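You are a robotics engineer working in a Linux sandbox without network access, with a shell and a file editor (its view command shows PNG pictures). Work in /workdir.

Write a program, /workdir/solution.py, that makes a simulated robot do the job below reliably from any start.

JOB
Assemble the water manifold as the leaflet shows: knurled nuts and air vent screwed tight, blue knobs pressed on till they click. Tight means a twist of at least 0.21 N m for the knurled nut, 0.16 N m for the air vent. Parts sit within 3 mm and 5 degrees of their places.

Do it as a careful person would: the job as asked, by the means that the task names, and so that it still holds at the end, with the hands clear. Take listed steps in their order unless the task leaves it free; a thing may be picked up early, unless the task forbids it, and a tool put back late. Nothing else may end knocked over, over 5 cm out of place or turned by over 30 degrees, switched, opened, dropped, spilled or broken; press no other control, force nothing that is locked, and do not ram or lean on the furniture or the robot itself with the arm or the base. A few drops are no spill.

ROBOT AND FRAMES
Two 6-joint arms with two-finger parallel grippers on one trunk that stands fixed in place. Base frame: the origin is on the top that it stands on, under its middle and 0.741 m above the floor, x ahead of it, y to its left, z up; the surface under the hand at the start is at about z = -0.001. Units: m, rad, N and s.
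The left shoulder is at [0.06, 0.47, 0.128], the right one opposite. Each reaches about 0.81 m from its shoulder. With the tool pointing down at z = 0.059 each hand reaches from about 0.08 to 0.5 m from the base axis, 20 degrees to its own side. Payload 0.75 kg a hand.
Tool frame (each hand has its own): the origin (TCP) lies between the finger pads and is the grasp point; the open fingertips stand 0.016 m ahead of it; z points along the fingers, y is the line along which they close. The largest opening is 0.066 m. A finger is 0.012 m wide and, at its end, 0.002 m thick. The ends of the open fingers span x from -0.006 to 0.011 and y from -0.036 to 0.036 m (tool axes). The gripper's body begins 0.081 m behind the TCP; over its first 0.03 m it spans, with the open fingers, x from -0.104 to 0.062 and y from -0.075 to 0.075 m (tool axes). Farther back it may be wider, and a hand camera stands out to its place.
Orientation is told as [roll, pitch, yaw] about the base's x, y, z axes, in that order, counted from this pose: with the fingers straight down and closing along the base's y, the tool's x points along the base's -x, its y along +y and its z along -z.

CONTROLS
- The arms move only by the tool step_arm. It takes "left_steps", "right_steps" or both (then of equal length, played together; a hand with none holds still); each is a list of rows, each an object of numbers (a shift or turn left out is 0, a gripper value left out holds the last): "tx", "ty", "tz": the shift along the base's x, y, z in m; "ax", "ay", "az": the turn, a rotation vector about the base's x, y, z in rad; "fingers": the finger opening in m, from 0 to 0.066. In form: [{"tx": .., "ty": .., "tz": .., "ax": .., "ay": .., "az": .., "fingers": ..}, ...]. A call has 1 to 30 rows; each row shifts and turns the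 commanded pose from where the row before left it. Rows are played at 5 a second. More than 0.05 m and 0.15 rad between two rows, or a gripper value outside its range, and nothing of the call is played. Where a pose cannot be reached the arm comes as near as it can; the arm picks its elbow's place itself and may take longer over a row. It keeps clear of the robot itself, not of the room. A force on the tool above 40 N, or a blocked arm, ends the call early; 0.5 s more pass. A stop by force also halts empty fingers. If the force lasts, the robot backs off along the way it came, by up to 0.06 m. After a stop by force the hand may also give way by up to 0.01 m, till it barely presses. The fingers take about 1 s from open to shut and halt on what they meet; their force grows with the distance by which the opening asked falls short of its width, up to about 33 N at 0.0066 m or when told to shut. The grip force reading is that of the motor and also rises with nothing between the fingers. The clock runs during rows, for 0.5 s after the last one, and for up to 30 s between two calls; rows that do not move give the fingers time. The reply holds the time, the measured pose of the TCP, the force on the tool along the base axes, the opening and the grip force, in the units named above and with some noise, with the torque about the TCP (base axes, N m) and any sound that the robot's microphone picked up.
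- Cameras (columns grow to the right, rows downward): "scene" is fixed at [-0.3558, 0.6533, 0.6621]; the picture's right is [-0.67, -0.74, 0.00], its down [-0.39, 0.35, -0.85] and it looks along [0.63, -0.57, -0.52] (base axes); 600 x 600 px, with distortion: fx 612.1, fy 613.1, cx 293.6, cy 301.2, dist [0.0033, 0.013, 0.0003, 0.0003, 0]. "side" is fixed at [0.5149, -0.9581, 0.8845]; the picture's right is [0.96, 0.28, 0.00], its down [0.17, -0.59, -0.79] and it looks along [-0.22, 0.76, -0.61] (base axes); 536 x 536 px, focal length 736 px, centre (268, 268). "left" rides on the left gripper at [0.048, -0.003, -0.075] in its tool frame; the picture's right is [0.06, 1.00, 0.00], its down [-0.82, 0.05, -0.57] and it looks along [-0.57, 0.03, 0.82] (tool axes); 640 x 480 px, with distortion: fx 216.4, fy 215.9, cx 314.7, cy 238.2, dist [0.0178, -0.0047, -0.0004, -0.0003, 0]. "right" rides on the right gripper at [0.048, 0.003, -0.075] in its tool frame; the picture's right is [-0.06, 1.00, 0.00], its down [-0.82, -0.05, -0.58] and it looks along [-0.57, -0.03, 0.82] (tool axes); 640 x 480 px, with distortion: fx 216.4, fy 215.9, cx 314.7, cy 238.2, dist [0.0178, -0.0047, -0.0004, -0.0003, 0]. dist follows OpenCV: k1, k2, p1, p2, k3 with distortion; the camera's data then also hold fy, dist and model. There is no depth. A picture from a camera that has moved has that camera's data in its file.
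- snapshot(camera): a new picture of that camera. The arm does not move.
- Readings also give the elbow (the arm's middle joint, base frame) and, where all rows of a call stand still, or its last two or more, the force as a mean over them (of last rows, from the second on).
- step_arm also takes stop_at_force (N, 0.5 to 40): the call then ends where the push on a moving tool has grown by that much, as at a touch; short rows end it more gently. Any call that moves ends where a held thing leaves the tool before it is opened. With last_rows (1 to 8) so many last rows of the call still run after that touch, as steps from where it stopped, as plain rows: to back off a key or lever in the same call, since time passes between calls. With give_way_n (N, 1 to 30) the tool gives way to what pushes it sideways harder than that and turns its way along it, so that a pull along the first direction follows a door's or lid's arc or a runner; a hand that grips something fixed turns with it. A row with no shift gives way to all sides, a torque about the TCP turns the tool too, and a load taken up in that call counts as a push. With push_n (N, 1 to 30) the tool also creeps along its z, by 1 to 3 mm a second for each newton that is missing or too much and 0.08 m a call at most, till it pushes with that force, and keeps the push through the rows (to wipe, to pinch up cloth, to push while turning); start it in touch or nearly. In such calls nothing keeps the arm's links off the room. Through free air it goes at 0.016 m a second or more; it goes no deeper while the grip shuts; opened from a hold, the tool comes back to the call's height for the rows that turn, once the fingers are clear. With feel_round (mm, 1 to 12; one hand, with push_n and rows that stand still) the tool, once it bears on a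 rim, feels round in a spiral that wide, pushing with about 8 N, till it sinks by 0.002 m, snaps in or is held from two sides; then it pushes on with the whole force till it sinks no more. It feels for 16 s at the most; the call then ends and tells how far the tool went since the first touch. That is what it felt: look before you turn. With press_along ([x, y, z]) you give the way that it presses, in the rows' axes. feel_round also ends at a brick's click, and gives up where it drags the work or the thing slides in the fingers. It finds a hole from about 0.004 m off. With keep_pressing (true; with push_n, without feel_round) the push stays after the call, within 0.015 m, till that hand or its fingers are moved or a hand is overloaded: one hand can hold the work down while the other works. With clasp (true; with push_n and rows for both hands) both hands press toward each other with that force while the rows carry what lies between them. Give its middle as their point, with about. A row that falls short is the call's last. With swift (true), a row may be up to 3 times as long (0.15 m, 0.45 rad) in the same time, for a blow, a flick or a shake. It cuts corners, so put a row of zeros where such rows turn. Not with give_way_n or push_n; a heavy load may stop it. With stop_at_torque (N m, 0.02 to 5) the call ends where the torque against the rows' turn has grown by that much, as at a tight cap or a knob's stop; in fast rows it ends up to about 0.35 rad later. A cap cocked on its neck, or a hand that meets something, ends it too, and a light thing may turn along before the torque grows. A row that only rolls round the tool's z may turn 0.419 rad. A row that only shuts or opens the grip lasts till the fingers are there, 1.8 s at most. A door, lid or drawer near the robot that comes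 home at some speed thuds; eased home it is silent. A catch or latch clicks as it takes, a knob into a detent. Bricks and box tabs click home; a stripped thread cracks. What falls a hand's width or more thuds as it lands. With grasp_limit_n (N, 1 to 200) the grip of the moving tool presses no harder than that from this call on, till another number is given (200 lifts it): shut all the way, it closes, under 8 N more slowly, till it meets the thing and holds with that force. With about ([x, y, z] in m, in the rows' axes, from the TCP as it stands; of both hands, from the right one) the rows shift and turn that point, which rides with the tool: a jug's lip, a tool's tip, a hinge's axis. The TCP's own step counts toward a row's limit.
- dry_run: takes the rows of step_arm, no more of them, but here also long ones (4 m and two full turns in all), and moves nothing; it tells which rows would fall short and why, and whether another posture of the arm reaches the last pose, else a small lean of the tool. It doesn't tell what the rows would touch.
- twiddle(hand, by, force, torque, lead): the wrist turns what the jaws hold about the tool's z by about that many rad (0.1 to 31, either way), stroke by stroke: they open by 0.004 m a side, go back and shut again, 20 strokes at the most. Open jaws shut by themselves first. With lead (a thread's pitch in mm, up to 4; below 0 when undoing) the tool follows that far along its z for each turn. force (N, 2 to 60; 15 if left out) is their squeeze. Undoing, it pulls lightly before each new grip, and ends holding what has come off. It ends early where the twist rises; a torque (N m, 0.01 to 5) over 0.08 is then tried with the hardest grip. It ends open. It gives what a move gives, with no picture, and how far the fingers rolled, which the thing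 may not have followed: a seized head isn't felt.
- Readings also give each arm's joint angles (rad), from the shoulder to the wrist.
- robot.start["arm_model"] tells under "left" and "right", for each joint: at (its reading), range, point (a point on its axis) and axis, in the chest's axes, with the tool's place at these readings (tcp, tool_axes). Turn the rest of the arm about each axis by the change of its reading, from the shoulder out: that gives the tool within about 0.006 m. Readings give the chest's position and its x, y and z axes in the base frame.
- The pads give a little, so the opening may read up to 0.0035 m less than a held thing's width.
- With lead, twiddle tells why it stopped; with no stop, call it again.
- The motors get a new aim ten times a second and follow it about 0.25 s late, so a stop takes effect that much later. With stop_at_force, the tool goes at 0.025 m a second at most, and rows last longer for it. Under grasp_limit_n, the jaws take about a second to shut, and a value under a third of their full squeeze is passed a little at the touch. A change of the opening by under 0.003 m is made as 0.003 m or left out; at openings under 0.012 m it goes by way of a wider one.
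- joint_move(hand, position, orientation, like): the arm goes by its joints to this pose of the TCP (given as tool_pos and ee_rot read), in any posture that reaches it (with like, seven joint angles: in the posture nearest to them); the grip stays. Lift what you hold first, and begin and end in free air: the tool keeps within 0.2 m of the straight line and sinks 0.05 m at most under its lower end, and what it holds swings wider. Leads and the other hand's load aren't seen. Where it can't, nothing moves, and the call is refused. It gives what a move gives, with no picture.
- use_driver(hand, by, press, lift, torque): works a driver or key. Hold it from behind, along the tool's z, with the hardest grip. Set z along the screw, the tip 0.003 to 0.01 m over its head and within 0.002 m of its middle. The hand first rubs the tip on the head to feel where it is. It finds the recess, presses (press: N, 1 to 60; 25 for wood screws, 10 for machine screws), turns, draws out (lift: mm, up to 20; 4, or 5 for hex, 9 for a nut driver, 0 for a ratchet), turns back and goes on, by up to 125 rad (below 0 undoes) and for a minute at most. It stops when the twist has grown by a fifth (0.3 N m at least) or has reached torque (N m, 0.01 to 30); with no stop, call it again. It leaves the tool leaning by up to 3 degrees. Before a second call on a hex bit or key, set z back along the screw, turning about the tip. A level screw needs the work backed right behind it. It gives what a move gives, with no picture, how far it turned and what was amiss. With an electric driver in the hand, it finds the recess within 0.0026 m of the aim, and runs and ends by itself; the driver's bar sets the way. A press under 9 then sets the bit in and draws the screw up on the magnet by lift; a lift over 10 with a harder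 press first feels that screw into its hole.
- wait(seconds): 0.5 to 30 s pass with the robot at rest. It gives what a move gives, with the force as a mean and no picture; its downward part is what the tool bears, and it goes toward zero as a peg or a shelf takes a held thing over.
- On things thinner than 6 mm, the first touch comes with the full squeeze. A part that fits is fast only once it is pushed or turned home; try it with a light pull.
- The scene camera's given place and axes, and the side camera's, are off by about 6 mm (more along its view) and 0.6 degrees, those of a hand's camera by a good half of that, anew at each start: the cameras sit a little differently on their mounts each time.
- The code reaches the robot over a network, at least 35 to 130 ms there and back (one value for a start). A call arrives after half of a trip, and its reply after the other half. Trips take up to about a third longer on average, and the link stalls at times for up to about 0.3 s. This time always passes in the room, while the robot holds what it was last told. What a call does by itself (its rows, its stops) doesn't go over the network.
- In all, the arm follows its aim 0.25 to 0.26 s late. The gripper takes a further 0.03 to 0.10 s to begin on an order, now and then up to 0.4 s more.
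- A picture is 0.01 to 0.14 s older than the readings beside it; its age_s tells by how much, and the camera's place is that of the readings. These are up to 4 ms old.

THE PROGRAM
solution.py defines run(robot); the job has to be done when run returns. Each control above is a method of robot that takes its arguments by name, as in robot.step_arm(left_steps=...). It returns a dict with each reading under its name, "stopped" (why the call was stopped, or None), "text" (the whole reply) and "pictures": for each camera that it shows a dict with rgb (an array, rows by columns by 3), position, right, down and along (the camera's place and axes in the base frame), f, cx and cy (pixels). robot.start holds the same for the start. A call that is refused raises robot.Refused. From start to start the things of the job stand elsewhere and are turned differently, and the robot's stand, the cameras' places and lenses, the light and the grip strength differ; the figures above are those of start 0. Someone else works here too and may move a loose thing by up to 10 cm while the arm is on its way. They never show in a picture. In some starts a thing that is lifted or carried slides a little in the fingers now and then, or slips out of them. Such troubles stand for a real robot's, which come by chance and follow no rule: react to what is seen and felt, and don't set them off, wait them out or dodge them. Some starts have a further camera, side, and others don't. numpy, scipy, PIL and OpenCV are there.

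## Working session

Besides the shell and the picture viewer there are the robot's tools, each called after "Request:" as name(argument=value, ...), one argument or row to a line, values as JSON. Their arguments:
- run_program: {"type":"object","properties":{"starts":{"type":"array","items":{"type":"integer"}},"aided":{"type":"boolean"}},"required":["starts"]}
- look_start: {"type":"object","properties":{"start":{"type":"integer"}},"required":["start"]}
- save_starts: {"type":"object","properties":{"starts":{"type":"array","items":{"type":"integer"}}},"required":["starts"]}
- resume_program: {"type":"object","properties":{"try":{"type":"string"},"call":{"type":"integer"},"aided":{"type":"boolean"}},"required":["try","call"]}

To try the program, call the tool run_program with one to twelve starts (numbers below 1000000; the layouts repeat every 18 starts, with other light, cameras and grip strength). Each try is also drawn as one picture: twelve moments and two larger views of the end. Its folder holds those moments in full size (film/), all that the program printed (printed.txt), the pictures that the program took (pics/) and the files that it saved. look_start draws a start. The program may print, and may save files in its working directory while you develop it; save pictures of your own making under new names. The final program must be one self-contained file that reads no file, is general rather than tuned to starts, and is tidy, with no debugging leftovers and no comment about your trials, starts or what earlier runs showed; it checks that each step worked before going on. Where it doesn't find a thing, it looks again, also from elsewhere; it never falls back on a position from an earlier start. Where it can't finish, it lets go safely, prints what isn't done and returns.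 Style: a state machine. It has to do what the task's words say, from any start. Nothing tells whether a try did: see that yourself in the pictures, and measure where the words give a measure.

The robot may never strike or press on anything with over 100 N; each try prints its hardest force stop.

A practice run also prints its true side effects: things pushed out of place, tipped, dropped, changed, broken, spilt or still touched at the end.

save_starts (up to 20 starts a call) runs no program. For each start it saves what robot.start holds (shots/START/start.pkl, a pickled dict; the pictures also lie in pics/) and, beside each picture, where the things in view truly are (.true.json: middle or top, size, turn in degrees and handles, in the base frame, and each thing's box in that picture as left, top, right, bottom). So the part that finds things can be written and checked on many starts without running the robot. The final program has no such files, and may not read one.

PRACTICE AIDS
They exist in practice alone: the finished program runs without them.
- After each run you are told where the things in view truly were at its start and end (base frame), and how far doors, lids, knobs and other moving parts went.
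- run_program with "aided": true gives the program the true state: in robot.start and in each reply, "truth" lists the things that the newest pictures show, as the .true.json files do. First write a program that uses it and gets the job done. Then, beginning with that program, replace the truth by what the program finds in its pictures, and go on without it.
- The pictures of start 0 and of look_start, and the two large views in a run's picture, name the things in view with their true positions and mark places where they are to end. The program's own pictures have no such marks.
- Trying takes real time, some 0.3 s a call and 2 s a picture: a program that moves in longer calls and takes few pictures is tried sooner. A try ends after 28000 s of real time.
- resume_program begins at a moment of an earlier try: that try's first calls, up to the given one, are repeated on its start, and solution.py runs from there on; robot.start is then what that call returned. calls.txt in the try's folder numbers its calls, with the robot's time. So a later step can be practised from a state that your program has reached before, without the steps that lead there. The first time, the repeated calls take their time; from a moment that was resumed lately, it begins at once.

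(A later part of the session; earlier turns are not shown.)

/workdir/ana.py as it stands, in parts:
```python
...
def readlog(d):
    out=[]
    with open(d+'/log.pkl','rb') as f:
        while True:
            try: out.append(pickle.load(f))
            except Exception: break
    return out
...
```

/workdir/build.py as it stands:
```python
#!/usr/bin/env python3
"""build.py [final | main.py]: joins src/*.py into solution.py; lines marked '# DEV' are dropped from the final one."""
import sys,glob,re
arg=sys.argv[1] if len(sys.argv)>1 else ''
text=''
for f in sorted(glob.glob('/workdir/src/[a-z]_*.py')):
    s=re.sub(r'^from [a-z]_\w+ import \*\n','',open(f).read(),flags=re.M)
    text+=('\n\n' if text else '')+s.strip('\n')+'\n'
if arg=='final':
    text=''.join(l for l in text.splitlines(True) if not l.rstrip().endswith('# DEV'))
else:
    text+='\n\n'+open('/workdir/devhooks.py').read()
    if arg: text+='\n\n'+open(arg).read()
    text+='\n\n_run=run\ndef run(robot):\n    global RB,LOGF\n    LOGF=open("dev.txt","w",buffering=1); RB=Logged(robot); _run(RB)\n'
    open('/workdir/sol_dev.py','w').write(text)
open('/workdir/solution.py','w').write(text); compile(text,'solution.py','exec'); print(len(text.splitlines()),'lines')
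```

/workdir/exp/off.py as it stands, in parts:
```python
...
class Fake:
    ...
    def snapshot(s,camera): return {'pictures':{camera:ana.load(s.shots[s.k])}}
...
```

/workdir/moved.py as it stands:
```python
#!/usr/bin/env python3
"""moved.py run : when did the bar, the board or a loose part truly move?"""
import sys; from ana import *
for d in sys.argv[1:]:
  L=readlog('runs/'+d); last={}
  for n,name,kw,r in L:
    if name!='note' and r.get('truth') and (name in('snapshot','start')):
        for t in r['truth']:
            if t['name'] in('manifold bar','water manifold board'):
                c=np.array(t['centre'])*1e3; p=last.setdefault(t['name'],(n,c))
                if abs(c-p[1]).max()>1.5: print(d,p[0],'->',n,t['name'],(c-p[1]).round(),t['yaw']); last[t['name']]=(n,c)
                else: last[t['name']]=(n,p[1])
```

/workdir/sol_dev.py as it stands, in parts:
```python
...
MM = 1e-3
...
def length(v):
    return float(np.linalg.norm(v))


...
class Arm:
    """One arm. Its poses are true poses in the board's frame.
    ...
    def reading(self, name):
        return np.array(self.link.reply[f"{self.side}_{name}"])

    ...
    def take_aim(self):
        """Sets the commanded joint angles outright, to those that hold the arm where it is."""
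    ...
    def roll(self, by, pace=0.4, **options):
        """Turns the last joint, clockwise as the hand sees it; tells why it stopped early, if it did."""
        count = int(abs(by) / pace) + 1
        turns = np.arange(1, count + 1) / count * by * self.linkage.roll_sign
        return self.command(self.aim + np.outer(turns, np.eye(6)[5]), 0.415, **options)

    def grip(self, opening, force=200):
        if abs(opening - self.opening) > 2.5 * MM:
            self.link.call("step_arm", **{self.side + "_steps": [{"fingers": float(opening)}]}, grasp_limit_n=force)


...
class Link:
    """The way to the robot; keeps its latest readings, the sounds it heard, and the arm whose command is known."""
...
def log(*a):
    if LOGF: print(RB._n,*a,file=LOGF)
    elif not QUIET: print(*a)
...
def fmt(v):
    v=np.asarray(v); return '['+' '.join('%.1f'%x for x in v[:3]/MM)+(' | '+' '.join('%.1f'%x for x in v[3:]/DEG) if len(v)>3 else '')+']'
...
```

Request:
run_program(
  starts=[1004,1005,1007,1012,1013,1014,1015,1016,1017],
  aided=true,
)

```text
start 1004: the program ran to its end; ended at 1154 s after 623 calls; force stops 0; side effects: none; picture: runs/030_start1004/film.png
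truly, at the start (base frame, m): valve insert middle [0.106, 0.237, 0.024], turned -80.0 degrees; valve insert middle [0.048, 0.175, 0.002], turned -67.0 degrees; valve insert middle [0.203, 0.244, 0.024], turned 162.0 degrees; valve insert middle [0.314, 0.234, 0.024], turned 87.0 degrees; knurled nut middle [0.281, 0.27, 0.009], turned -78.0 degrees; valve knob middle [0.234, -0.208, 0.011], turned -84.0 degrees; knurled nut middle [0.37, -0.055, 0.009], turned 73.0 degrees; valve knob middle [0.347, -0.217, 0.011], turned -78.0 degrees; knurled nut middle [0.37, 0.301, 0.009], turned 87.0 degrees; valve knob middle [0.364, 0.04, 0.011], turned 97.0 degrees; knurled nut middle [0.353, 0.184, 0.009], turned 175.0 degrees; valve knob middle [0.345, 0.111, 0.011], turned -25.0 degrees; air vent middle [0.437, -0.176, 0.016], turned -79.0 degrees; water manifold leaflet middle [0.536, 0.3, 0.126], turned -71.0 degrees; manifold bar middle [0.229, 0.008, 0.033], turned -78.0 degrees; water manifold board middle [0.297, 0.023, 0.001], turned -78.0 degrees
truly, at the end (base frame, m): valve insert middle [0.222, 0.044, 0.074], turned -6.0 degrees; valve insert middle [0.211, 0.103, 0.074], turned 51.0 degrees; valve insert middle [0.234, -0.015, 0.074], turned -139.0 degrees; valve insert middle [0.245, -0.073, 0.074], turned 1.0 degrees; knurled nut middle [0.211, 0.103, 0.065], turned -29.0 degrees; valve knob middle [0.245, -0.073, 0.095], turned -68.0 degrees; knurled nut middle [0.245, -0.073, 0.065], turned 38.0 degrees; valve knob middle [0.234, -0.015, 0.095], turned -103.0 degrees; knurled nut middle [0.234, -0.014, 0.065], turned 141.0 degrees; valve knob middle [0.222, 0.044, 0.095], turned 134.0 degrees; knurled nut middle [0.222, 0.044, 0.065], turned -142.0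 degrees; valve knob middle [0.211, 0.103, 0.095], turned 46.0 degrees; air vent middle [0.256, -0.128, 0.08], turned -167.0 degrees; water manifold leaflet middle [0.536, 0.3, 0.126], turned -71.0 degrees; folded teal t-shirt middle [0.635, -0.375, 0.028], turned 103.0 degrees
knurled nut: twisted with 0.41 N m
knurled nut: twisted with 0.42 N m
knurled nut: twisted with 0.09 N m
knurled nut: twisted with 0.40 N m
air vent: twisted with 0.33 N m
The manifold is assembled.

start 1005: the program ran to its end; ended at 1240 s after 632 calls; force stops 1, the hardest at 44 N; side effects: none; picture: runs/030_start1005/film.png
truly, at the start (base frame, m): valve insert middle [0.036, 0.072, 0.007], turned 78.0 degrees; valve insert middle [0.112, 0.161, 0.029], turned -140.0 degrees; valve insert middle [0.223, 0.165, 0.029], turned -103.0 degrees; valve insert middle [0.302, 0.062, 0.029], turned 36.0 degrees; knurled nut middle [0.294, 0.139, 0.014], turned -103.0 degrees; valve knob middle [0.031, -0.301, 0.016], turned 175.0 degrees; knurled nut middle [0.313, -0.014, 0.014], turned 24.0 degrees; valve knob middle [0.178, -0.341, 0.016], turned -74.0 degrees; knurled nut middle [0.362, 0.123, 0.014], turned -103.0 degrees; valve knob middle [0.309, -0.344, 0.014], turned -147.0 degrees; knurled nut middle [0.408, 0.076, 0.011], turned -177.0 degrees; valve knob middle [0.267, -0.173, 0.016], turned -142.0 degrees; air vent middle [0.235, -0.35, 0.033], turned -103.0 degrees; teal t-shirt middle [0.448, -0.326, 0.03], its own corners (two of the hem, then the upper outer ends) [[0.526, -0.339, 0.0], [0.454, -0.331, 0.0], [0.421, -0.219, -0.001], [0.484, -0.413, -0.001]], the middle of its top edge [0.371, -0.285, 0.003], 20% lying open; folded teal t-shirt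 middle [0.349, -0.594, 0.033], turned 78.0 degrees; folded teal t-shirt middle [0.349, -0.589, 0.012], turned 76.0 degrees
truly, at the end (base frame, m): valve insert middle [0.146, -0.04, 0.079], turned 69.0 degrees; valve insert middle [0.16, 0.018, 0.079], turned -74.0 degrees; valve insert middle [0.12, -0.156, 0.079], turned -60.0 degrees; valve insert middle [0.134, -0.098, 0.079], turned -42.0 degrees; knurled nut middle [0.16, 0.019, 0.07], turned -75.0 degrees; valve knob middle [0.146, -0.04, 0.1], turned 106.0 degrees; knurled nut middle [0.133, -0.098, 0.07], turned -48.0 degrees; valve knob middle [0.12, -0.156, 0.1], turned -105.0 degrees; knurled nut middle [0.147, -0.04, 0.07], turned -53.0 degrees; valve knob middle [0.16, 0.018, 0.1], turned -143.0 degrees; knurled nut middle [0.12, -0.157, 0.07], turned 35.0 degrees; valve knob middle [0.134, -0.098, 0.1], turned 160.0 degrees; air vent middle [0.107, -0.211, 0.085], turned -144.0 degrees; folded teal t-shirt middle [0.349, -0.594, 0.033], turned 78.0 degrees; teal t-shirt middle [0.448, -0.326, 0.03], its own corners (two of the hem, then the upper outer ends) [[0.526, -0.339, 0.0], [0.454, -0.331, 0.0], [0.421, -0.219, -0.001], [0.484, -0.413, -0.001]], the middle of its top edge [0.371, -0.285, 0.003], 20% lying open; folded teal t-shirt middle [0.349, -0.589, 0.012], turned 76.0 degrees
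knurled nut: twisted with 0.43 N m
knurled nut: twisted with 0.39 N m
knurled nut: twisted with 0.39 N m
knurled nut: twisted with 0.40 N m
air vent: twisted with 0.35 N m
The manifold is assembled.

start 1007: the program ran to its end; ended at 1088 s after 561 calls; force stops 0; side effects: none; picture: runs/030_start1007/film.png
truly, at the start (base frame, m): valve insert middle [0.174, 0.296, 0.024], turned -85.0 degrees; valve insert middle [0.145, 0.076, 0.024], turned -73.0 degrees; valve insert middle [0.234, 0.301, 0.024], turned -85.0 degrees; valve insert middle [0.246, 0.261, 0.024], turned 99.0 degrees; knurled nut middle [0.295, 0.311, 0.009], turned -50.0 degrees; valve knob middle [0.336, -0.194, 0.01], turned -85.0 degrees; knurled nut middle [0.38, 0.064, 0.009], turned 108.0 degrees; valve knob middle [0.175, -0.209, 0.01], turned -110.0 degrees; knurled nut middle [0.379, 0.305, 0.009], turned -85.0 degrees; valve knob middle [0.435, 0.17, 0.01], turned 157.0 degrees; knurled nut middle [0.349, 0.15, 0.009], turned -36.0 degrees; valve knob middle [0.306, 0.083, 0.01], turned 96.0 degrees; air vent middle [0.248, -0.219, 0.016], turned -45.0 degrees; manifold bar middle [0.228, 0.043, 0.033], turned -85.0 degrees; water manifold board middle [0.297, 0.051, 0.001], turned -85.0 degrees; water manifold leaflet middle [0.583, 0.266, 0.125], turned -89.0 degrees
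truly, at the end (base frame, m): valve insert middle [0.219, 0.144, 0.074], turned -26.0 degrees; valve insert middle [0.224, 0.084, 0.074], turned -37.0 degrees; valve insert middle [0.23, 0.024, 0.074], turned 154.0 degrees; knurled nut middle [0.219, 0.144, 0.065], turned -22.0 degrees; valve knob middle [0.235, -0.034, 0.094], turned -97.0 degrees; knurled nut middle [0.235, -0.035, 0.065], turned 44.0 degrees; valve knob middle [0.23, 0.024, 0.094], turned 165.0 degrees; knurled nut middle [0.224, 0.085, 0.065], turned -35.0 degrees; valve knob middle [0.224, 0.084, 0.094], turned -71.0 degrees; knurled nut middle [0.23, 0.025, 0.065], turned -2.0 degrees; valve knob middle [0.219, 0.144, 0.094], turned -146.0 degrees; air vent middle [0.24, -0.091, 0.08], turned 121.0 degrees; folded teal t-shirt middle [0.589, -0.382, 0.028], turned 96.0 degrees; water manifold leaflet middle [0.583, 0.266, 0.125], turned -89.0 degrees; folded teal t-shirt middle [0.587, -0.376, 0.007], turned 95.0 degrees; linen tray middle [0.588, -0.379, -0.001], turned 95.0 degrees
knurled nut: twisted with 0.38 N m
knurled nut: twisted with 0.40 N m
knurled nut: twisted with 0.42 N m
knurled nut: twisted with 0.39 N m
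air vent: twisted with 0.35 N m
The manifold is assembled.

start 1012: the program ran to its end; ended at 1295 s after 624 calls; force stops 0; side effects: none; picture: runs/030_start1012/film.png
truly, at the start (base frame, m): valve insert middle [0.104, 0.095, 0.014], turned 1.0 degrees; valve insert middle [0.139, 0.183, 0.022], turned -140.0 degrees; valve insert middle [0.231, 0.214, 0.022], turned -11.0 degrees; valve insert middle [0.381, 0.09, 0.022], turned -46.0 degrees; knurled nut middle [0.31, 0.205, 0.007], turned 19.0 degrees; valve knob middle [0.374, -0.258, 0.008], turned -8.0 degrees; knurled nut middle [0.434, 0.045, 0.004], turned -158.0 degrees; valve knob middle [0.158, -0.255, 0.007], turned -117.0 degrees; knurled nut middle [0.358, 0.218, 0.007], turned -82.0 degrees; valve knob middle [0.446, -0.193, 0.008], turned -135.0 degrees; knurled nut middle [0.384, -0.026, 0.007], turned 122.0 degrees; valve knob middle [0.319, 0.101, 0.008], turned 135.0 degrees; air vent middle [0.295, -0.266, 0.014], turned 164.0 degrees; manifold bar middle [0.217, -0.05, 0.031], turned -82.0 degrees; water manifold board middle [0.287, -0.039, -0.001], turned -82.0 degrees; water manifold leaflet middle [0.566, 0.24, 0.123], turned -84.0 degrees
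truly, at the end (base frame, m): valve insert middle [0.227, -0.129, 0.072], turned -10.0 degrees; valve insert middle [0.206, 0.049, 0.072], turned -54.0 degrees; valve insert middle [0.213, -0.011, 0.072], turned 58.0 degrees; valve insert middle [0.22, -0.069, 0.072], turned 29.0 degrees; knurled nut middle [0.206, 0.049, 0.063], turned 44.0 degrees; valve knob middle [0.22, -0.069, 0.092], turned -27.0 degrees; knurled nut middle [0.227, -0.129, 0.063], turned 68.0 degrees; valve knob middle [0.213, -0.011, 0.092], turned 92.0 degrees; knurled nut middle [0.213, -0.01, 0.063], turned -33.0 degrees; valve knob middle [0.227, -0.129, 0.092], turned -129.0 degrees; knurled nut middle [0.22, -0.07, 0.063], turned -117.0 degrees; valve knob middle [0.206, 0.049, 0.092], turned -156.0 degrees; air vent middle [0.234, -0.185, 0.078], turned -165.0 degrees; water manifold leaflet middle [0.566, 0.24, 0.123], turned -84.0 degrees; folded teal t-shirt middle [0.596, -0.46, 0.026], turned 98.0 degrees; folded teal t-shirt middle [0.594, -0.454, 0.005], turned 97.0 degrees
approach: the valve insert is not seen clearly
knurled nut: twisted with 0.39 N m
knurled nut: twisted with 0.41 N m
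knurled nut: twisted with 0.41 N m
knurled nut: twisted with 0.40 N m
air vent: twisted with 0.33 N m
The manifold is assembled.

start 1013: the program ran to its end; ended at 1028 s after 550 calls; force stops 0; side effects: none; picture: runs/030_start1013/film.png
truly, at the start (base frame, m): valve insert middle [0.18, 0.317, 0.016], turned 38.0 degrees; valve insert middle [0.209, 0.257, 0.024], turned 122.0 degrees; valve insert middle [0.302, 0.319, 0.024], turned -90.0 degrees; valve insert middle [0.371, 0.126, 0.024], turned -132.0 degrees; knurled nut middle [0.392, 0.301, 0.009], turned 17.0 degrees; valve knob middle [0.259, -0.142, 0.01], turned 71.0 degrees; knurled nut middle [0.466, 0.184, 0.009], turned 36.0 degrees; valve knob middle [0.34, -0.181, 0.01], turned -90.0 degrees; knurled nut middle [0.506, 0.069, 0.005], turned -9.0 degrees; valve knob middle [0.361, 0.025, 0.01], turned -75.0 degrees; knurled nut middle [0.476, -0.087, 0.009], turned 52.0 degrees; valve knob middle [0.44, 0.085, 0.01], turned 93.0 degrees; air vent middle [0.425, -0.182, 0.027], turned -90.0 degrees; manifold bar middle [0.271, 0.063, 0.033], turned -90.0 degrees; water manifold board middle [0.341, 0.064, 0.001], turned -90.0 degrees; water manifold leaflet middle [0.651, 0.312, 0.126], turned -94.0 degrees
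truly, at the end (base frame, m): valve insert middle [0.273, 0.163, 0.074], turned 74.0 degrees; valve insert middle [0.272, 0.043, 0.074], turned 129.0 degrees; valve insert middle [0.273, 0.103, 0.074], turned -67.0 degrees; valve insert middle [0.272, -0.017, 0.074], turned -99.0 degrees; knurled nut middle [0.273, 0.163, 0.065], turned 1.0 degrees; valve knob middle [0.273, 0.163, 0.094], turned -173.0 degrees; knurled nut middle [0.272, 0.043, 0.065], turned 85.0 degrees; valve knob middle [0.272, -0.017, 0.094], turned -115.0 degrees; knurled nut middle [0.273, 0.103, 0.065], turned -71.0 degrees; valve knob middle [0.272, 0.043, 0.094], turned 4.0 degrees; knurled nut middle [0.272, -0.017, 0.065], turned 145.0 degrees; valve knob middle [0.273, 0.103, 0.094], turned 100.0 degrees; air vent middle [0.271, -0.073, 0.08], turned -122.0 degrees; folded teal t-shirt middle [0.589, -0.396, 0.028], turned 90.0 degrees; folded teal t-shirt middle [0.588, -0.39, 0.007], turned 89.0 degrees; linen tray middle [0.589, -0.393, -0.001], turned 90.0 degrees
knurled nut: twisted with 0.40 N m
knurled nut: twisted with 0.44 N m
knurled nut: twisted with 0.40 N m
knurled nut: twisted with 0.57 N m
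air vent: twisted with 0.34 N m
The manifold is assembled.

start 1014: the program ran to its end; ended at 1458 s after 709 calls; force stops 0; side effects: none; picture: runs/030_start1014/film.png
truly, at the start (base frame, m): valve insert middle [0.236, 0.239, 0.022], turned -33.0 degrees; valve insert middle [0.098, 0.225, 0.0], turned -88.0 degrees; valve insert middle [0.239, 0.162, 0.022], turned -10.0 degrees; valve insert middle [0.446, 0.077, 0.022], turned 62.0 degrees; knurled nut middle [0.319, 0.223, 0.007], turned 60.0 degrees; valve knob middle [0.215, -0.241, 0.008], turned -120.0 degrees; knurled nut middle [0.35, 0.094, 0.007], turned 167.0 degrees; valve knob middle [0.363, -0.267, 0.008], turned 148.0 degrees; knurled nut middle [0.46, 0.224, 0.003], turned -70.0 degrees; valve knob middle [0.345, -0.12, 0.008], turned -112.0 degrees; knurled nut middle [0.392, 0.188, 0.007], turned -98.0 degrees; valve knob middle [0.378, 0.042, 0.008], turned -178.0 degrees; air vent middle [0.071, -0.157, 0.006], turned 2.0 degrees; manifold bar middle [0.239, -0.024, 0.031], turned -88.0 degrees; water manifold board middle [0.309, -0.021, -0.001], turned -88.0 degrees; teal t-shirt middle [0.602, -0.184, 0.023], its own corners (two of the hem, then the upper outer ends) [[0.681, -0.177, -0.008], [0.609, -0.187, -0.008], [0.549, -0.088, -0.008], [0.659, -0.259, -0.008]], the middle of its top edge [0.517, -0.164, -0.004], 20% lying open
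truly, at the end (base frame, m): valve insert middle [0.239, 0.016, 0.072], turned 15.0 degrees; valve insert middle [0.237, 0.076, 0.072], turned 93.0 degrees; valve insert middle [0.243, -0.103, 0.072], turned 145.0 degrees; valve insert middle [0.241, -0.043, 0.072], turned -52.0 degrees; knurled nut middle [0.236, 0.077, 0.063], turned 92.0 degrees; valve knob middle [0.239, 0.016, 0.092], turned -131.0 degrees; knurled nut middle [0.24, -0.043, 0.063], turned -112.0 degrees; valve knob middle [0.241, -0.043, 0.092], turned 126.0 degrees; knurled nut middle [0.242, -0.103, 0.063], turned 162.0 degrees; valve knob middle [0.243, -0.103, 0.092], turned -66.0 degrees; knurled nut middle [0.238, 0.017, 0.063], turned -47.0 degrees; valve knob middle [0.237, 0.076, 0.092], turned -122.0 degrees; air vent middle [0.244, -0.159, 0.077], turned -44.0 degrees; folded teal t-shirt middle [0.576, -0.469, 0.026], turned 93.0 degrees; folded teal t-shirt middle [0.574, -0.464, 0.005], turned 91.0 degrees; linen tray middle [0.575, -0.466, -0.003], turned 92.0 degrees
knurled nut: twisted with 0.40 N m
put_on: the left arm did not get through (stopped in row 5 (left hand): the held thing left the tool; the commanded pose is now the measured one)
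check: the knurled nut is not on its port
knurled nut: twisted with 0.40 N m
knurled nut: twisted with 0.38 N m
knurled nut: twisted with 0.39 N m
pick: the right arm did not get through (stopped in row 7 (right hand): the held thing left the tool; the commanded pose is now the measured one)
air vent: twisted with 0.35 N m
The manifold is assembled.

start 1015: the program ran to its end; ended at 1058 s after 537 calls; force stops 0; side effects: none; picture: runs/030_start1015/film.png
truly, at the start (base frame, m): valve insert middle [0.12, 0.223, 0.03], turned -143.0 degrees; valve insert middle [0.1, 0.167, 0.022], turned 86.0 degrees; valve insert middle [0.181, 0.192, 0.03], turned -170.0 degrees; valve insert middle [0.377, 0.13, 0.03], turned 113.0 degrees; knurled nut middle [0.292, 0.241, 0.015], turned -87.0 degrees; valve knob middle [0.259, -0.257, 0.017], turned 66.0 degrees; knurled nut middle [0.313, 0.025, 0.015], turned -121.0 degrees; valve knob middle [0.126, -0.235, 0.015], turned 62.0 degrees; knurled nut middle [0.362, 0.245, 0.015], turned -87.0 degrees; valve knob middle [0.285, 0.083, 0.017], turned 21.0 degrees; knurled nut middle [0.372, -0.158, 0.015], turned -61.0 degrees; valve knob middle [0.311, 0.16, 0.017], turned 2.0 degrees; air vent middle [0.319, -0.234, 0.022], turned 166.0 degrees; water manifold leaflet middle [0.531, 0.266, 0.132], turned -85.0 degrees; water manifold board middle [0.269, -0.005, 0.007], turned -87.0 degrees; manifold bar middle [0.2, -0.01, 0.039], turned -87.0 degrees
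truly, at the end (base frame, m): valve insert middle [0.195, 0.09, 0.081], turned -67.0 degrees; valve insert middle [0.198, 0.03, 0.081], turned 168.0 degrees; valve insert middle [0.203, -0.089, 0.081], turned 65.0 degrees; valve insert middle [0.201, -0.03, 0.081], turned 172.0 degrees; knurled nut middle [0.195, 0.09, 0.071], turned -50.0 degrees; valve knob middle [0.201, -0.03, 0.101], turned 51.0 degrees; knurled nut middle [0.2, -0.03, 0.071], turned -45.0 degrees; valve knob middle [0.198, 0.03, 0.101], turned -85.0 degrees; knurled nut middle [0.198, 0.03, 0.071], turned -37.0 degrees; valve knob middle [0.203, -0.089, 0.101], turned 95.0 degrees; knurled nut middle [0.203, -0.09, 0.071], turned -70.0 degrees; valve knob middle [0.195, 0.09, 0.101], turned 57.0 degrees; air vent middle [0.206, -0.146, 0.086], turned -169.0 degrees; water manifold leaflet middle [0.531, 0.266, 0.132], turned -85.0 degrees; folded teal t-shirt middle [0.543, -0.45, 0.035], turned 94.0 degrees; folded teal t-shirt middle [0.541, -0.445, 0.013], turned 92.0 degrees
knurled nut: twisted with 0.43 N m
knurled nut: twisted with 0.42 N m
knurled nut: twisted with 0.38 N m
knurled nut: twisted with 0.38 N m
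air vent: twisted with 0.36 N m
The manifold is assembled.

start 1016: the program ran to its end; ended at 1173 s after 608 calls; force stops 0; side effects: none; picture: runs/030_start1016/film.png
truly, at the start (base frame, m): valve insert middle [0.377, 0.233, 0.026], turned -115.0 degrees; valve insert middle [0.224, 0.218, 0.026], turned -130.0 degrees; valve insert middle [0.327, 0.264, 0.026], turned -103.0 degrees; valve insert middle [0.314, 0.208, 0.026], turned -103.0 degrees; knurled nut middle [0.442, 0.235, 0.011], turned 144.0 degrees; valve knob middle [0.092, -0.198, 0.009], turned -60.0 degrees; knurled nut middle [0.432, 0.046, 0.011], turned -116.0 degrees; valve knob middle [0.174, -0.211, 0.013], turned -136.0 degrees; knurled nut middle [0.517, 0.22, 0.01], turned -48.0 degrees; valve knob middle [0.419, -0.152, 0.013], turned 20.0 degrees; knurled nut middle [0.357, -0.019, 0.011], turned 134.0 degrees; valve knob middle [0.386, 0.12, 0.013], turned 77.0 degrees; air vent middle [0.262, -0.222, 0.018], turned 163.0 degrees; manifold bar middle [0.239, 0.022, 0.035], turned -103.0 degrees; water manifold board middle [0.308, 0.007, 0.003], turned -103.0 degrees; teal t-shirt middle [0.547, -0.229, 0.027], its own corners (two of the hem, then the upper outer ends) [[0.625, -0.243, -0.003], [0.553, -0.234, -0.003], [0.521, -0.122, -0.004], [0.582, -0.316, -0.004]], the middle of its top edge [0.47, -0.187, 0.0], 20% lying open
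truly, at the end (base frame, m): valve insert middle [0.236, 0.001, 0.076], turned -99.0 degrees; valve insert middle [0.264, 0.118, 0.076], turned -96.0 degrees; valve insert middle [0.25, 0.06, 0.076], turned -89.0 degrees; valve insert middle [0.222, -0.056, 0.076], turned -63.0 degrees; knurled nut middle [0.25, 0.06, 0.067], turned 146.0 degrees; valve knob middle [0.222, -0.056, 0.097], turned 152.0 degrees; knurled nut middle [0.236, 0.002, 0.067], turned 138.0 degrees; valve knob middle [0.25, 0.06, 0.097], turned -75.0 degrees; knurled nut middle [0.264, 0.118, 0.067], turned 137.0 degrees; valve knob middle [0.236, 0.001, 0.097], turned -53.0 degrees; knurled nut middle [0.222, -0.057, 0.067], turned 64.0 degrees; valve knob middle [0.264, 0.118, 0.097], turned 114.0 degrees; air vent middle [0.208, -0.111, 0.082], turned -169.0 degrees; folded teal t-shirt middle [0.446, -0.497, 0.03], turned 77.0 degrees; folded teal t-shirt middle [0.445, -0.491, 0.009], turned 76.0 degrees; linen tray middle [0.446, -0.494, 0.001], turned 77.0 degrees
knurled nut: twisted with 0.40 N m
knurled nut: twisted with 0.39 N m
knurled nut: twisted with 0.39 N m
knurled nut: twisted with 0.38 N m
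air vent: twisted with 0.36 N m
The manifold is assembled.

start 1017: the program ran to its end; ended at 1194 s after 626 calls; force stops 0; side effects: none; picture: runs/030_start1017/film.png
truly, at the start (base frame, m): valve insert middle [0.087, 0.207, 0.023], turned 66.0 degrees; valve insert middle [0.079, 0.159, 0.015], turned -113.0 degrees; valve insert middle [0.211, 0.23, 0.023], turned 40.0 degrees; valve insert middle [0.202, 0.163, 0.023], turned -81.0 degrees; knurled nut middle [0.273, 0.204, 0.008], turned -81.0 degrees; valve knob middle [0.24, -0.279, 0.009], turned -81.0 degrees; knurled nut middle [0.245, 0.153, 0.008], turned -171.0 degrees; valve knob middle [0.35, -0.274, 0.009], turned -36.0 degrees; knurled nut middle [0.34, 0.213, 0.008], turned -129.0 degrees; valve knob middle [0.459, -0.186, 0.007], turned 59.0 degrees; knurled nut middle [0.36, 0.063, 0.008], turned 51.0 degrees; valve knob middle [0.327, 0.154, 0.009], turned -170.0 degrees; air vent middle [0.457, -0.261, 0.015], turned -71.0 degrees; manifold bar middle [0.205, -0.038, 0.032], turned -81.0 degrees; water manifold board middle [0.274, -0.025, 0.0], turned -81.0 degrees; water manifold leaflet middle [0.54, 0.245, 0.124], turned -81.0 degrees
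truly, at the end (base frame, m): valve insert middle [0.189, 0.061, 0.073], turned 148.0 degrees; valve insert middle [0.218, -0.115, 0.073], turned -151.0 degrees; valve insert middle [0.198, 0.002, 0.073], turned 101.0 degrees; valve insert middle [0.208, -0.056, 0.073], turned -130.0 degrees; knurled nut middle [0.189, 0.062, 0.064], turned -26.0 degrees; valve knob middle [0.198, 0.002, 0.093], turned -88.0 degrees; knurled nut middle [0.217, -0.116, 0.064], turned 82.0 degrees; valve knob middle [0.208, -0.056, 0.093], turned -54.0 degrees; knurled nut middle [0.198, 0.003, 0.064], turned -117.0 degrees; valve knob middle [0.218, -0.115, 0.093], turned 91.0 degrees; knurled nut middle [0.208, -0.057, 0.064], turned 111.0 degrees; valve knob middle [0.189, 0.061, 0.093], turned -116.0 degrees; air vent middle [0.226, -0.171, 0.079], turned -180.0 degrees; water manifold leaflet middle [0.54, 0.245, 0.124], turned -81.0 degrees; folded teal t-shirt middle [0.595, -0.436, 0.027], turned 100.0 degrees; folded teal t-shirt middle [0.593, -0.431, 0.006], turned 99.0 degrees
knurled nut: twisted with 0.39 N m
knurled nut: twisted with 0.39 N m
knurled nut: twisted with 0.41 N m
knurled nut: twisted with 0.39 N m
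air vent: twisted with 0.33 N m
The manifold is assembled.
```

```bash
cd /workdir; grep "tighten" runs/030_start1004/dev.txt runs/030_start1013/dev.txt | cut -c15-200; OMP_NUM_THREADS=1 python3 exp/y1.py 030 | cut -c1-120 | head -9; python3 moved.py $(ls runs | grep ^030) | cut -c1-170 | head -20
```

```text
1004/dev.txt:233   tighten 0.12 0.09 0.13 0.13 0.1 0.1 0.16 0.23 0.22 0.22 0.29 0.32 0.34 0.33 0.31 0.38 0.37 0.41 0.44 w 30.2
1004/dev.txt:299   tighten 0.09 0.14 0.12 0.14 0.16 0.19 0.17 0.14 0.06 0.18 0.23 0.24 0.25 0.33 0.35 0.36 0.42 0.45 w 30.2
1004/dev.txt:380   tighten 0.29 0.28 0.31 0.35 0.37 0.34 0.41 0.37 0.44 0.36 0.35 0.36 0.32 0.37 0.31 0.31 0.33 0.3 0.29 0.34 0.27 0.27 0.25 0.16 0.16 0.1 0.09 w 30.6
1004/dev.txt:453   tighten 0.06 0.07 0.06 0.12 0.14 0.14 0.16 0.18 0.17 0.25 0.28 0.3 0.27 0.33 0.33 0.32 0.39 0.35 0.42 0.4 w 30.2
1004/dev.txt:522   tighten 0.26 0.29 0.28 0.28 0.3 0.27 0.34 0.31 0.29 0.34 0.33 w 28.4
1013/dev.txt:183   tighten 0.35 0.34 0.36 0.4 0.43 w 30.3
1013/dev.txt:236   tighten 0.35 0.32 0.4 0.37 0.48 0.44 w 30.3
1013/dev.txt:289   tighten 0.27 0.36 0.36 0.41 0.4 w 30.3
1013/dev.txt:341   tighten 0.32 0.59 0.57 w 30.6
1013/dev.txt:395   tighten 0.32 0.34 0.4 w 28.5
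030_1004 n 8>21 (41 44) n -7>5 (42 45) n 2>7 (10 9) n -13>5 (42 40) e -12>-5 (34 33)
030_1005 n 4>20 (43 44) n -2>6 (39 44) n 3>6 (39 44) n 2>6 (40 40) e -16>-6 (35 36)
030_1007 n 4>5 (39 38) n 6>6 (40 40) n 6>6 (42 49) n -6>4 (41 39) e -24>-9 (35 35)
030_1012 n 4>5 (39 42) n 5>6 (41 45) n 2>5 (42 41) n 6>6 (40 42) e -20>-3 (35 33)
030_1013 n 3>5 (40 43) n 4>6 (48 44) n 2>5 (41 40) n 0>0 (59 56) e -3>-3 (34 40)
030_1014 n 3>6 (40 50) n 3>6 (43 40) n 4>4 (38 43) n 5>6 (39 42) e -7>-3 (35 36)
030_1015 n 6>7 (43 44) n 6>6 (45 42) n 4>4 (38 38) n 3>5 (38 41) e -5>-4 (36 36)
030_1016 n -12>5 (40 43) n 3>5 (39 43) n 5>6 (39 44) n 1>4 (38 43) e -15>-5 (37 36)
030_1017 n -1>5 (39 41) n -1>5 (42 39) n 5>6 (41 46) n 5>6 (44 39) e -23>-10 (33 34)
030_start1004 184 -> 238 manifold bar [ 0. -2.  0.] -78.0
030_start1004 474 -> 483 manifold bar [ 0. -2.  0.] -79.0
030_start1005 474 -> 521 manifold bar [ 0. -2.  0.] -103.0
030_start1012 463 -> 514 manifold bar [ 0. -2.  0.] -83.0
030_start1016 85 -> 101 manifold bar [ 1. -2.  0.] -103.0
```

```bash
cd /workdir; cat > exp/y2.py <<'E'
import sys; sys.path.insert(0,'/workdir/exp')
from off import *
d='runs/'+sys.argv[1]; a,b=map(int,sys.argv[2:4]); kind=sys.argv[4] if len(sys.argv)>4 else 'nut'
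for n,name,kw,r in ana.readlog(d):
    if name!='step_arm' or not a<=n<=b: continue
    side=[k for k in kw if k.endswith('_steps')][0][:-6]; P=np.array(r[side+'_tool_pos'])
    T=[t for t in r['truth'] if t['name'][-3:]==kind]; t=min(T,key=lambda t:length((np.array(t['centre'])-P)*[1,1,.5]))
    B=[(t['centre'][:2],t['yaw']) for t in r['truth'] if t['name']=='manifold bar']
    print(n,side[0],'q6 %.3f'%r[side+'_joint angles'][6],fmt(P),'T',r[side+'_wrist_torque'][2],'F',r[side+'_contact_force'],'w%.1f'%(r[side+'_width']/MM),t['centre'][:2],t['yaw'],*B,r.get('heard') or '')
E
python3 exp/y2.py 030_start1004 346 381 | awk 'NR<10 || NR%2==0' | cut -c1-170; echo; python3 exp/y2.py 030_start1013 328 342 | cut -c1-170
```

```text
346 r q6 -2.679 [242.2 -68.7 80.8] T -0.02 F [-0.4, -0.9, -0.2] w42.5 [0.246, -0.072] -151.0 ([0.23, 0.005], -78.0) 
347 r q6 -2.693 [241.8 -68.4 80.8] T 0.01 F [-1.5, -3.6, 0.6] w31.3 [0.246, -0.072] -150.0 ([0.23, 0.005], -78.0) 
348 r q6 -2.693 [241.8 -68.4 80.8] T -0.01 F [-1.0, -3.4, 0.5] w31.3 [0.246, -0.072] -150.0 ([0.23, 0.005], -78.0) 
349 r q6 0.180 [241.9 -68.0 80.5] T -0.1 F [-1.1, -2.1, -0.1] w31.3 [0.245, -0.073] 43.0 ([0.229, 0.005], -79.0) 
351 r q6 0.178 [241.9 -68.0 80.5] T -0.02 F [0.2, -0.1, -2.1] w43.2 [0.245, -0.073] 44.0 ([0.229, 0.005], -79.0) 
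352 r q6 0.173 [244.1 -66.2 80.8] T -0.01 F [-4.4, -9.5, -1.2] w43.2 [0.245, -0.073] 44.0 ([0.229, 0.005], -79.0) 
353 r q6 0.171 [244.1 -65.3 80.8] T 0.0 F [-4.6, -8.7, 0.2] w31.0 [0.245, -0.073] 43.0 ([0.229, 0.005], -79.0) 
354 r q6 0.173 [244.1 -65.3 80.8] T 0.29 F [-2.3, -4.0, 2.3] w31.0 [0.245, -0.073] 43.0 ([0.229, 0.005], -79.0) 
355 r q6 0.194 [244.1 -65.3 80.8] T 0.28 F [-1.3, -3.3, 0.0] w31.0 [0.245, -0.073] 42.0 ([0.229, 0.005], -79.0) 
356 r q6 0.215 [244.2 -65.3 80.8] T 0.31 F [-0.9, -4.0, 0.9] w31.0 [0.245, -0.073] 41.0 ([0.229, 0.005], -79.0) 
358 r q6 0.239 [244.3 -65.4 80.8] T 0.37 F [-1.2, -2.7, 0.1] w31.0 [0.245, -0.073] 40.0 ([0.229, 0.005], -79.0) 
360 r q6 0.264 [244.4 -65.4 80.8] T 0.41 F [-0.6, -3.4, -0.3] w31.0 [0.245, -0.073] 40.0 ([0.229, 0.005], -79.0) 
362 r q6 0.293 [244.5 -65.4 80.8] T 0.44 F [-2.1, -5.7, -0.5] w31.0 [0.245, -0.073] 39.0 ([0.229, 0.005], -79.0) 
364 r q6 0.318 [244.6 -65.5 80.8] T 0.35 F [-3.0, -5.6, 2.0] w31.0 [0.245, -0.073] 39.0 ([0.229, 0.005], -79.0) 
366 r q6 0.346 [244.5 -65.5 80.8] T 0.32 F [-2.5, -5.1, 0.6] w31.3 [0.245, -0.073] 39.0 ([0.229, 0.005], -79.0) 
368 r q6 0.375 [244.6 -65.6 80.8] T 0.31 F [-1.9, -4.3, 0.4] w31.3 [0.245, -0.073] 38.0 ([0.229, 0.005], -79.0) 
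370 r q6 0.401 [244.7 -65.6 80.8] T 0.33 F [-1.4, -4.7, -0.2] w31.3 [0.245, -0.073] 38.0 ([0.229, 0.005], -79.0) 
372 r q6 0.431 [244.8 -65.7 80.8] T 0.29 F [-1.6, -5.7, 0.0] w31.3 [0.245, -0.073] 38.0 ([0.229, 0.005], -79.0) 
374 r q6 0.468 [245.0 -65.7 80.8] T 0.27 F [-1.2, -4.3, 0.7] w31.3 [0.245, -0.073] 38.0 ([0.229, 0.005], -79.0) 
376 r q6 0.522 [245.1 -65.8 80.9] T 0.25 F [-1.3, -4.4, 0.3] w31.0 [0.245, -0.073] 38.0 ([0.229, 0.005], -79.0) 
378 r q6 0.581 [245.4 -65.9 80.9] T 0.16 F [-0.8, -5.4, -0.1] w31.0 [0.245, -0.073] 38.0 ([0.229, 0.005], -79.0) 
380 r q6 0.635 [245.8 -66.1 81.0] T 0.09 F [-4.2, -10.4, 0.1] w30.6 [0.245, -0.073] 38.0 ([0.229, 0.005], -79.0) 

328 r q6 -2.693 [278.4 -16.4 77.5] T 0.02 F [-2.2, -4.4, -0.9] w31.5 [0.271, -0.017] -105.0 ([0.272, 0.062], -90.0) 
329 r q6 2.681 [277.3 -15.4 76.8] T 0.08 F [-1.3, -2.1, 0.3] w30.6 [0.271, -0.017] -43.0 ([0.272, 0.062], -90.0) 
330 r q6 2.693 [276.8 -16.8 77.0] T 0.05 F [-4.3, -8.2, -2.6] w42.6 [0.271, -0.017] -43.0 ([0.272, 0.062], -90.0) 
331 r q6 -2.681 [277.9 -16.3 77.1] T -0.02 F [0.5, 0.5, 0.5] w42.6 [0.271, -0.017] -43.0 ([0.272, 0.062], -90.0) 
332 r q6 -2.690 [278.4 -16.6 77.1] T -0.06 F [1.6, 4.3, 2.3] w30.9 [0.271, -0.017] -43.0 ([0.272, 0.062], -90.0) 
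333 r q6 -2.690 [278.4 -16.6 77.1] T -0.03 F [1.5, 3.7, 2.8] w30.9 [0.271, -0.017] -43.0 ([0.272, 0.062], -90.0) 
334 r q6 0.504 [276.1 -18.2 76.4] T -0.09 F [-0.2, -3.8, -0.2] w30.9 [0.271, -0.017] 145.0 ([0.272, 0.062], -90.0) 
336 r q6 0.503 [276.6 -16.9 76.3] T 0.02 F [2.2, 8.6, 1.1] w42.6 [0.271, -0.017] 145.0 ([0.272, 0.062], -90.0) 
337 r q6 0.494 [280.3 -16.1 74.1] T 0.0 F [-5.0, -11.1, -1.1] w42.6 [0.271, -0.017] 145.0 ([0.272, 0.062], -90.0) 
338 r q6 0.496 [279.6 -15.5 74.1] T 0.12 F [-2.6, -3.7, 1.1] w30.3 [0.271, -0.017] 145.0 ([0.272, 0.062], -90.0) 
339 r q6 0.496 [279.6 -15.5 74.1] T 0.32 F [-4.7, -11.1, -0.2] w30.3 [0.271, -0.017] 145.0 ([0.272, 0.062], -90.0) 
340 r q6 0.497 [279.6 -15.5 74.1] T 0.59 F [-5.1, -12.2, -0.5] w30.3 [0.271, -0.017] 145.0 ([0.272, 0.062], -90.0) 
341 r q6 0.504 [279.7 -15.4 74.1] T 0.57 F [-3.9, -11.3, -0.2] w30.6 [0.271, -0.017] 145.0 ([0.272, 0.062], -90.0) 
342 r q6 0.541 [280.1 -15.2 74.2] T 0.04 F [-3.3, -8.8, -1.2] w42.6 [0.271, -0.017] 145.0 ([0.272, 0.062], -90.0) 
```

```bash
cd /workdir; awk '$1>=305 && $1<=320' runs/030_start1013/dev.txt | grep -v "see\|settle" | cut -c1-130; python3 exp/y2.py 030_start1013 308 319 | cut -c1-120
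```

```text
306   width 30.9 33.3 [3.0 -0.1 15.2]
307 == PUT_ON t579 real 937 cpu 40
307   route 24 crowd 8
309   heldfit 0.74
309   held 0.74 [4.0 -0.3 11.6] change [1.1 -0.3 -3.6] -2.0 err[0.2 0.2 0.9] t2/0
312   proud [-0.2 0.6 1.3] [ 2.1  6.6 14.5]
313 == SCREW t591 real 953 cpu 40
319   stroke 5.39  w 30.6 [-0.3 0.2 3.7] [-2.8 -6.4  1. ] 0.1
308 r q6 1.002 [280.3 -18.7 127.7] T -0.02 F [-2.6, -4.2, 0.4] w30.6 [0.27, -0.019] 146.0 ([0.272, 0.062], -90.0) 
310 r q6 1.000 [282.0 -17.3 117.6] T -0.05 F [-0.5, 2.5, 2.7] w30.6 [0.272, -0.018] 146.0 ([0.272, 0.062], -90.0) 
311 r q6 1.002 [282.3 -16.8 92.1] T 0.0 F [0.7, 2.1, 3.3] w30.6 [0.272, -0.017] 146.0 ([0.272, 0.062], -90.0) 
312 r q6 1.005 [281.7 -16.8 77.5] T -0.02 F [2.1, 6.6, 14.5] w30.3 [0.271, -0.017] 145.0 ([0.272, 0.062], -90.0) 
313 r q6 1.005 [281.9 -17.4 75.3] T 0.02 F [1.3, 2.6, 3.2] w42.3 [0.271, -0.017] 145.0 ([0.272, 0.062], -90.0) 
314 r q6 1.007 [278.7 -18.7 76.3] T 0.08 F [4.5, 8.0, -2.0] w42.3 [0.271, -0.017] 145.0 ([0.272, 0.062], -90.0) 
315 r q6 1.012 [277.5 -18.1 77.3] T 0.0 F [4.0, 9.7, -0.7] w42.3 [0.271, -0.017] 145.0 ([0.272, 0.062], -90.0) 
316 r q6 -2.686 [276.5 -16.9 78.2] T 0.01 F [2.3, 6.6, -1.4] w42.3 [0.271, -0.017] 145.0 ([0.272, 0.062], -90.0) 
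317 r q6 -2.697 [277.4 -17.3 78.2] T 0.03 F [3.8, 7.4, 0.8] w30.6 [0.271, -0.017] 145.0 ([0.272, 0.062], -90.0) 
318 r q6 -2.697 [277.4 -17.4 78.2] T -0.01 F [2.5, 7.9, 8.0] w30.6 [0.271, -0.017] 145.0 ([0.272, 0.062], -90.0) 
319 r q6 2.690 [277.8 -17.6 77.2] T 0.1 F [-2.8, -6.4, 1.0] w30.6 [0.271, -0.017] -164.0 ([0.272, 0.062], -90.0) 
```

```bash
cd /workdir; cat > exp/m9.py <<'E'
def run(robot):
    link=Link(robot); arm=Arm(link,'right') if 'right' in robot.start.get('pictures',{}) else None
    if arm is None:
        robot.start['pictures']={'right':robot.snapshot(camera='right')['pictures']['right']}; arm=Arm(link,'right')
    def rep(tag):
        r=link.reply; P=np.array(r['right_tool_pos']); t=min([t for t in r['truth'] if t['name'][-3:]=='nut'],key=lambda t:length(np.array(t['centre'])-P))
        log(tag,'q6 %.3f aim %.3f'%(arm.q[5],arm.aim[5]),fmt(P),r['right_wrist_torque'],r['right_contact_force'],'w%.1f'%(arm.opening/MM),t['centre'],t['yaw'],t.get('tilt'))
    arm.take_aim(); rep('start')
    for k in range(3):
        arm.grip(0); rep('grip')
        for i in range(9):
            arm.roll(0.013); rep(' roll')
            if arm.reading('wrist_torque')[2]>0.55: break
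        arm.grip(0.043); rep('open')
        arm.roll(-0.6); arm.take_aim()
E
python3 build.py exp/m9.py
```

```text
1994 lines
```

Request:
resume_program(
  try="030_start1013",
  call=342,
  aided=true,
)

```text
start 1013: the program ran to its end; ended at 688 s after 41 calls; force stops 0; side effects: none; picture: runs/031_start1013/film.png
truly, at the start (base frame, m): valve insert middle [0.18, 0.317, 0.016], turned 38.0 degrees; valve insert middle [0.209, 0.257, 0.024], turned 122.0 degrees; valve insert middle [0.302, 0.319, 0.024], turned -90.0 degrees; valve insert middle [0.371, 0.126, 0.024], turned -132.0 degrees; knurled nut middle [0.392, 0.301, 0.009], turned 17.0 degrees; valve knob middle [0.259, -0.142, 0.01], turned 71.0 degrees; knurled nut middle [0.466, 0.184, 0.009], turned 36.0 degrees; valve knob middle [0.34, -0.181, 0.01], turned -90.0 degrees; knurled nut middle [0.506, 0.069, 0.005], turned -9.0 degrees; valve knob middle [0.361, 0.025, 0.01], turned -75.0 degrees; knurled nut middle [0.476, -0.087, 0.009], turned 52.0 degrees; valve knob middle [0.44, 0.085, 0.01], turned 93.0 degrees; air vent middle [0.425, -0.182, 0.027], turned -90.0 degrees; manifold bar middle [0.271, 0.063, 0.033], turned -90.0 degrees; water manifold board middle [0.341, 0.064, 0.001], turned -90.0 degrees; water manifold leaflet middle [0.651, 0.312, 0.126], turned -94.0 degrees
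truly, at the end (base frame, m): valve insert middle [0.273, 0.163, 0.074], turned 73.0 degrees; valve insert middle [0.272, 0.043, 0.074], turned 129.0 degrees; valve insert middle [0.272, 0.103, 0.074], turned -67.0 degrees; valve insert middle [0.271, -0.017, 0.074], turned -99.0 degrees; knurled nut middle [0.273, 0.163, 0.065], turned 1.0 degrees; valve knob middle [0.26, -0.142, 0.01], turned 71.0 degrees; knurled nut middle [0.272, 0.043, 0.065], turned 85.0 degrees; valve knob middle [0.34, -0.182, 0.01], turned -90.0 degrees; knurled nut middle [0.272, 0.103, 0.065], turned -71.0 degrees; valve knob middle [0.361, 0.024, 0.01], turned -75.0 degrees; knurled nut middle [0.271, -0.017, 0.065], turned 145.0 degrees; valve knob middle [0.441, 0.085, 0.01], turned 93.0 degrees; air vent middle [0.425, -0.182, 0.027], turned -90.0 degrees; manifold bar middle [0.272, 0.062, 0.033], turned -90.0 degrees; water manifold board middle [0.342, 0.063, 0.001], turned -90.0 degrees; sock airer board middle [0.251, 0.064, -0.261], turned -90.0 degrees
```

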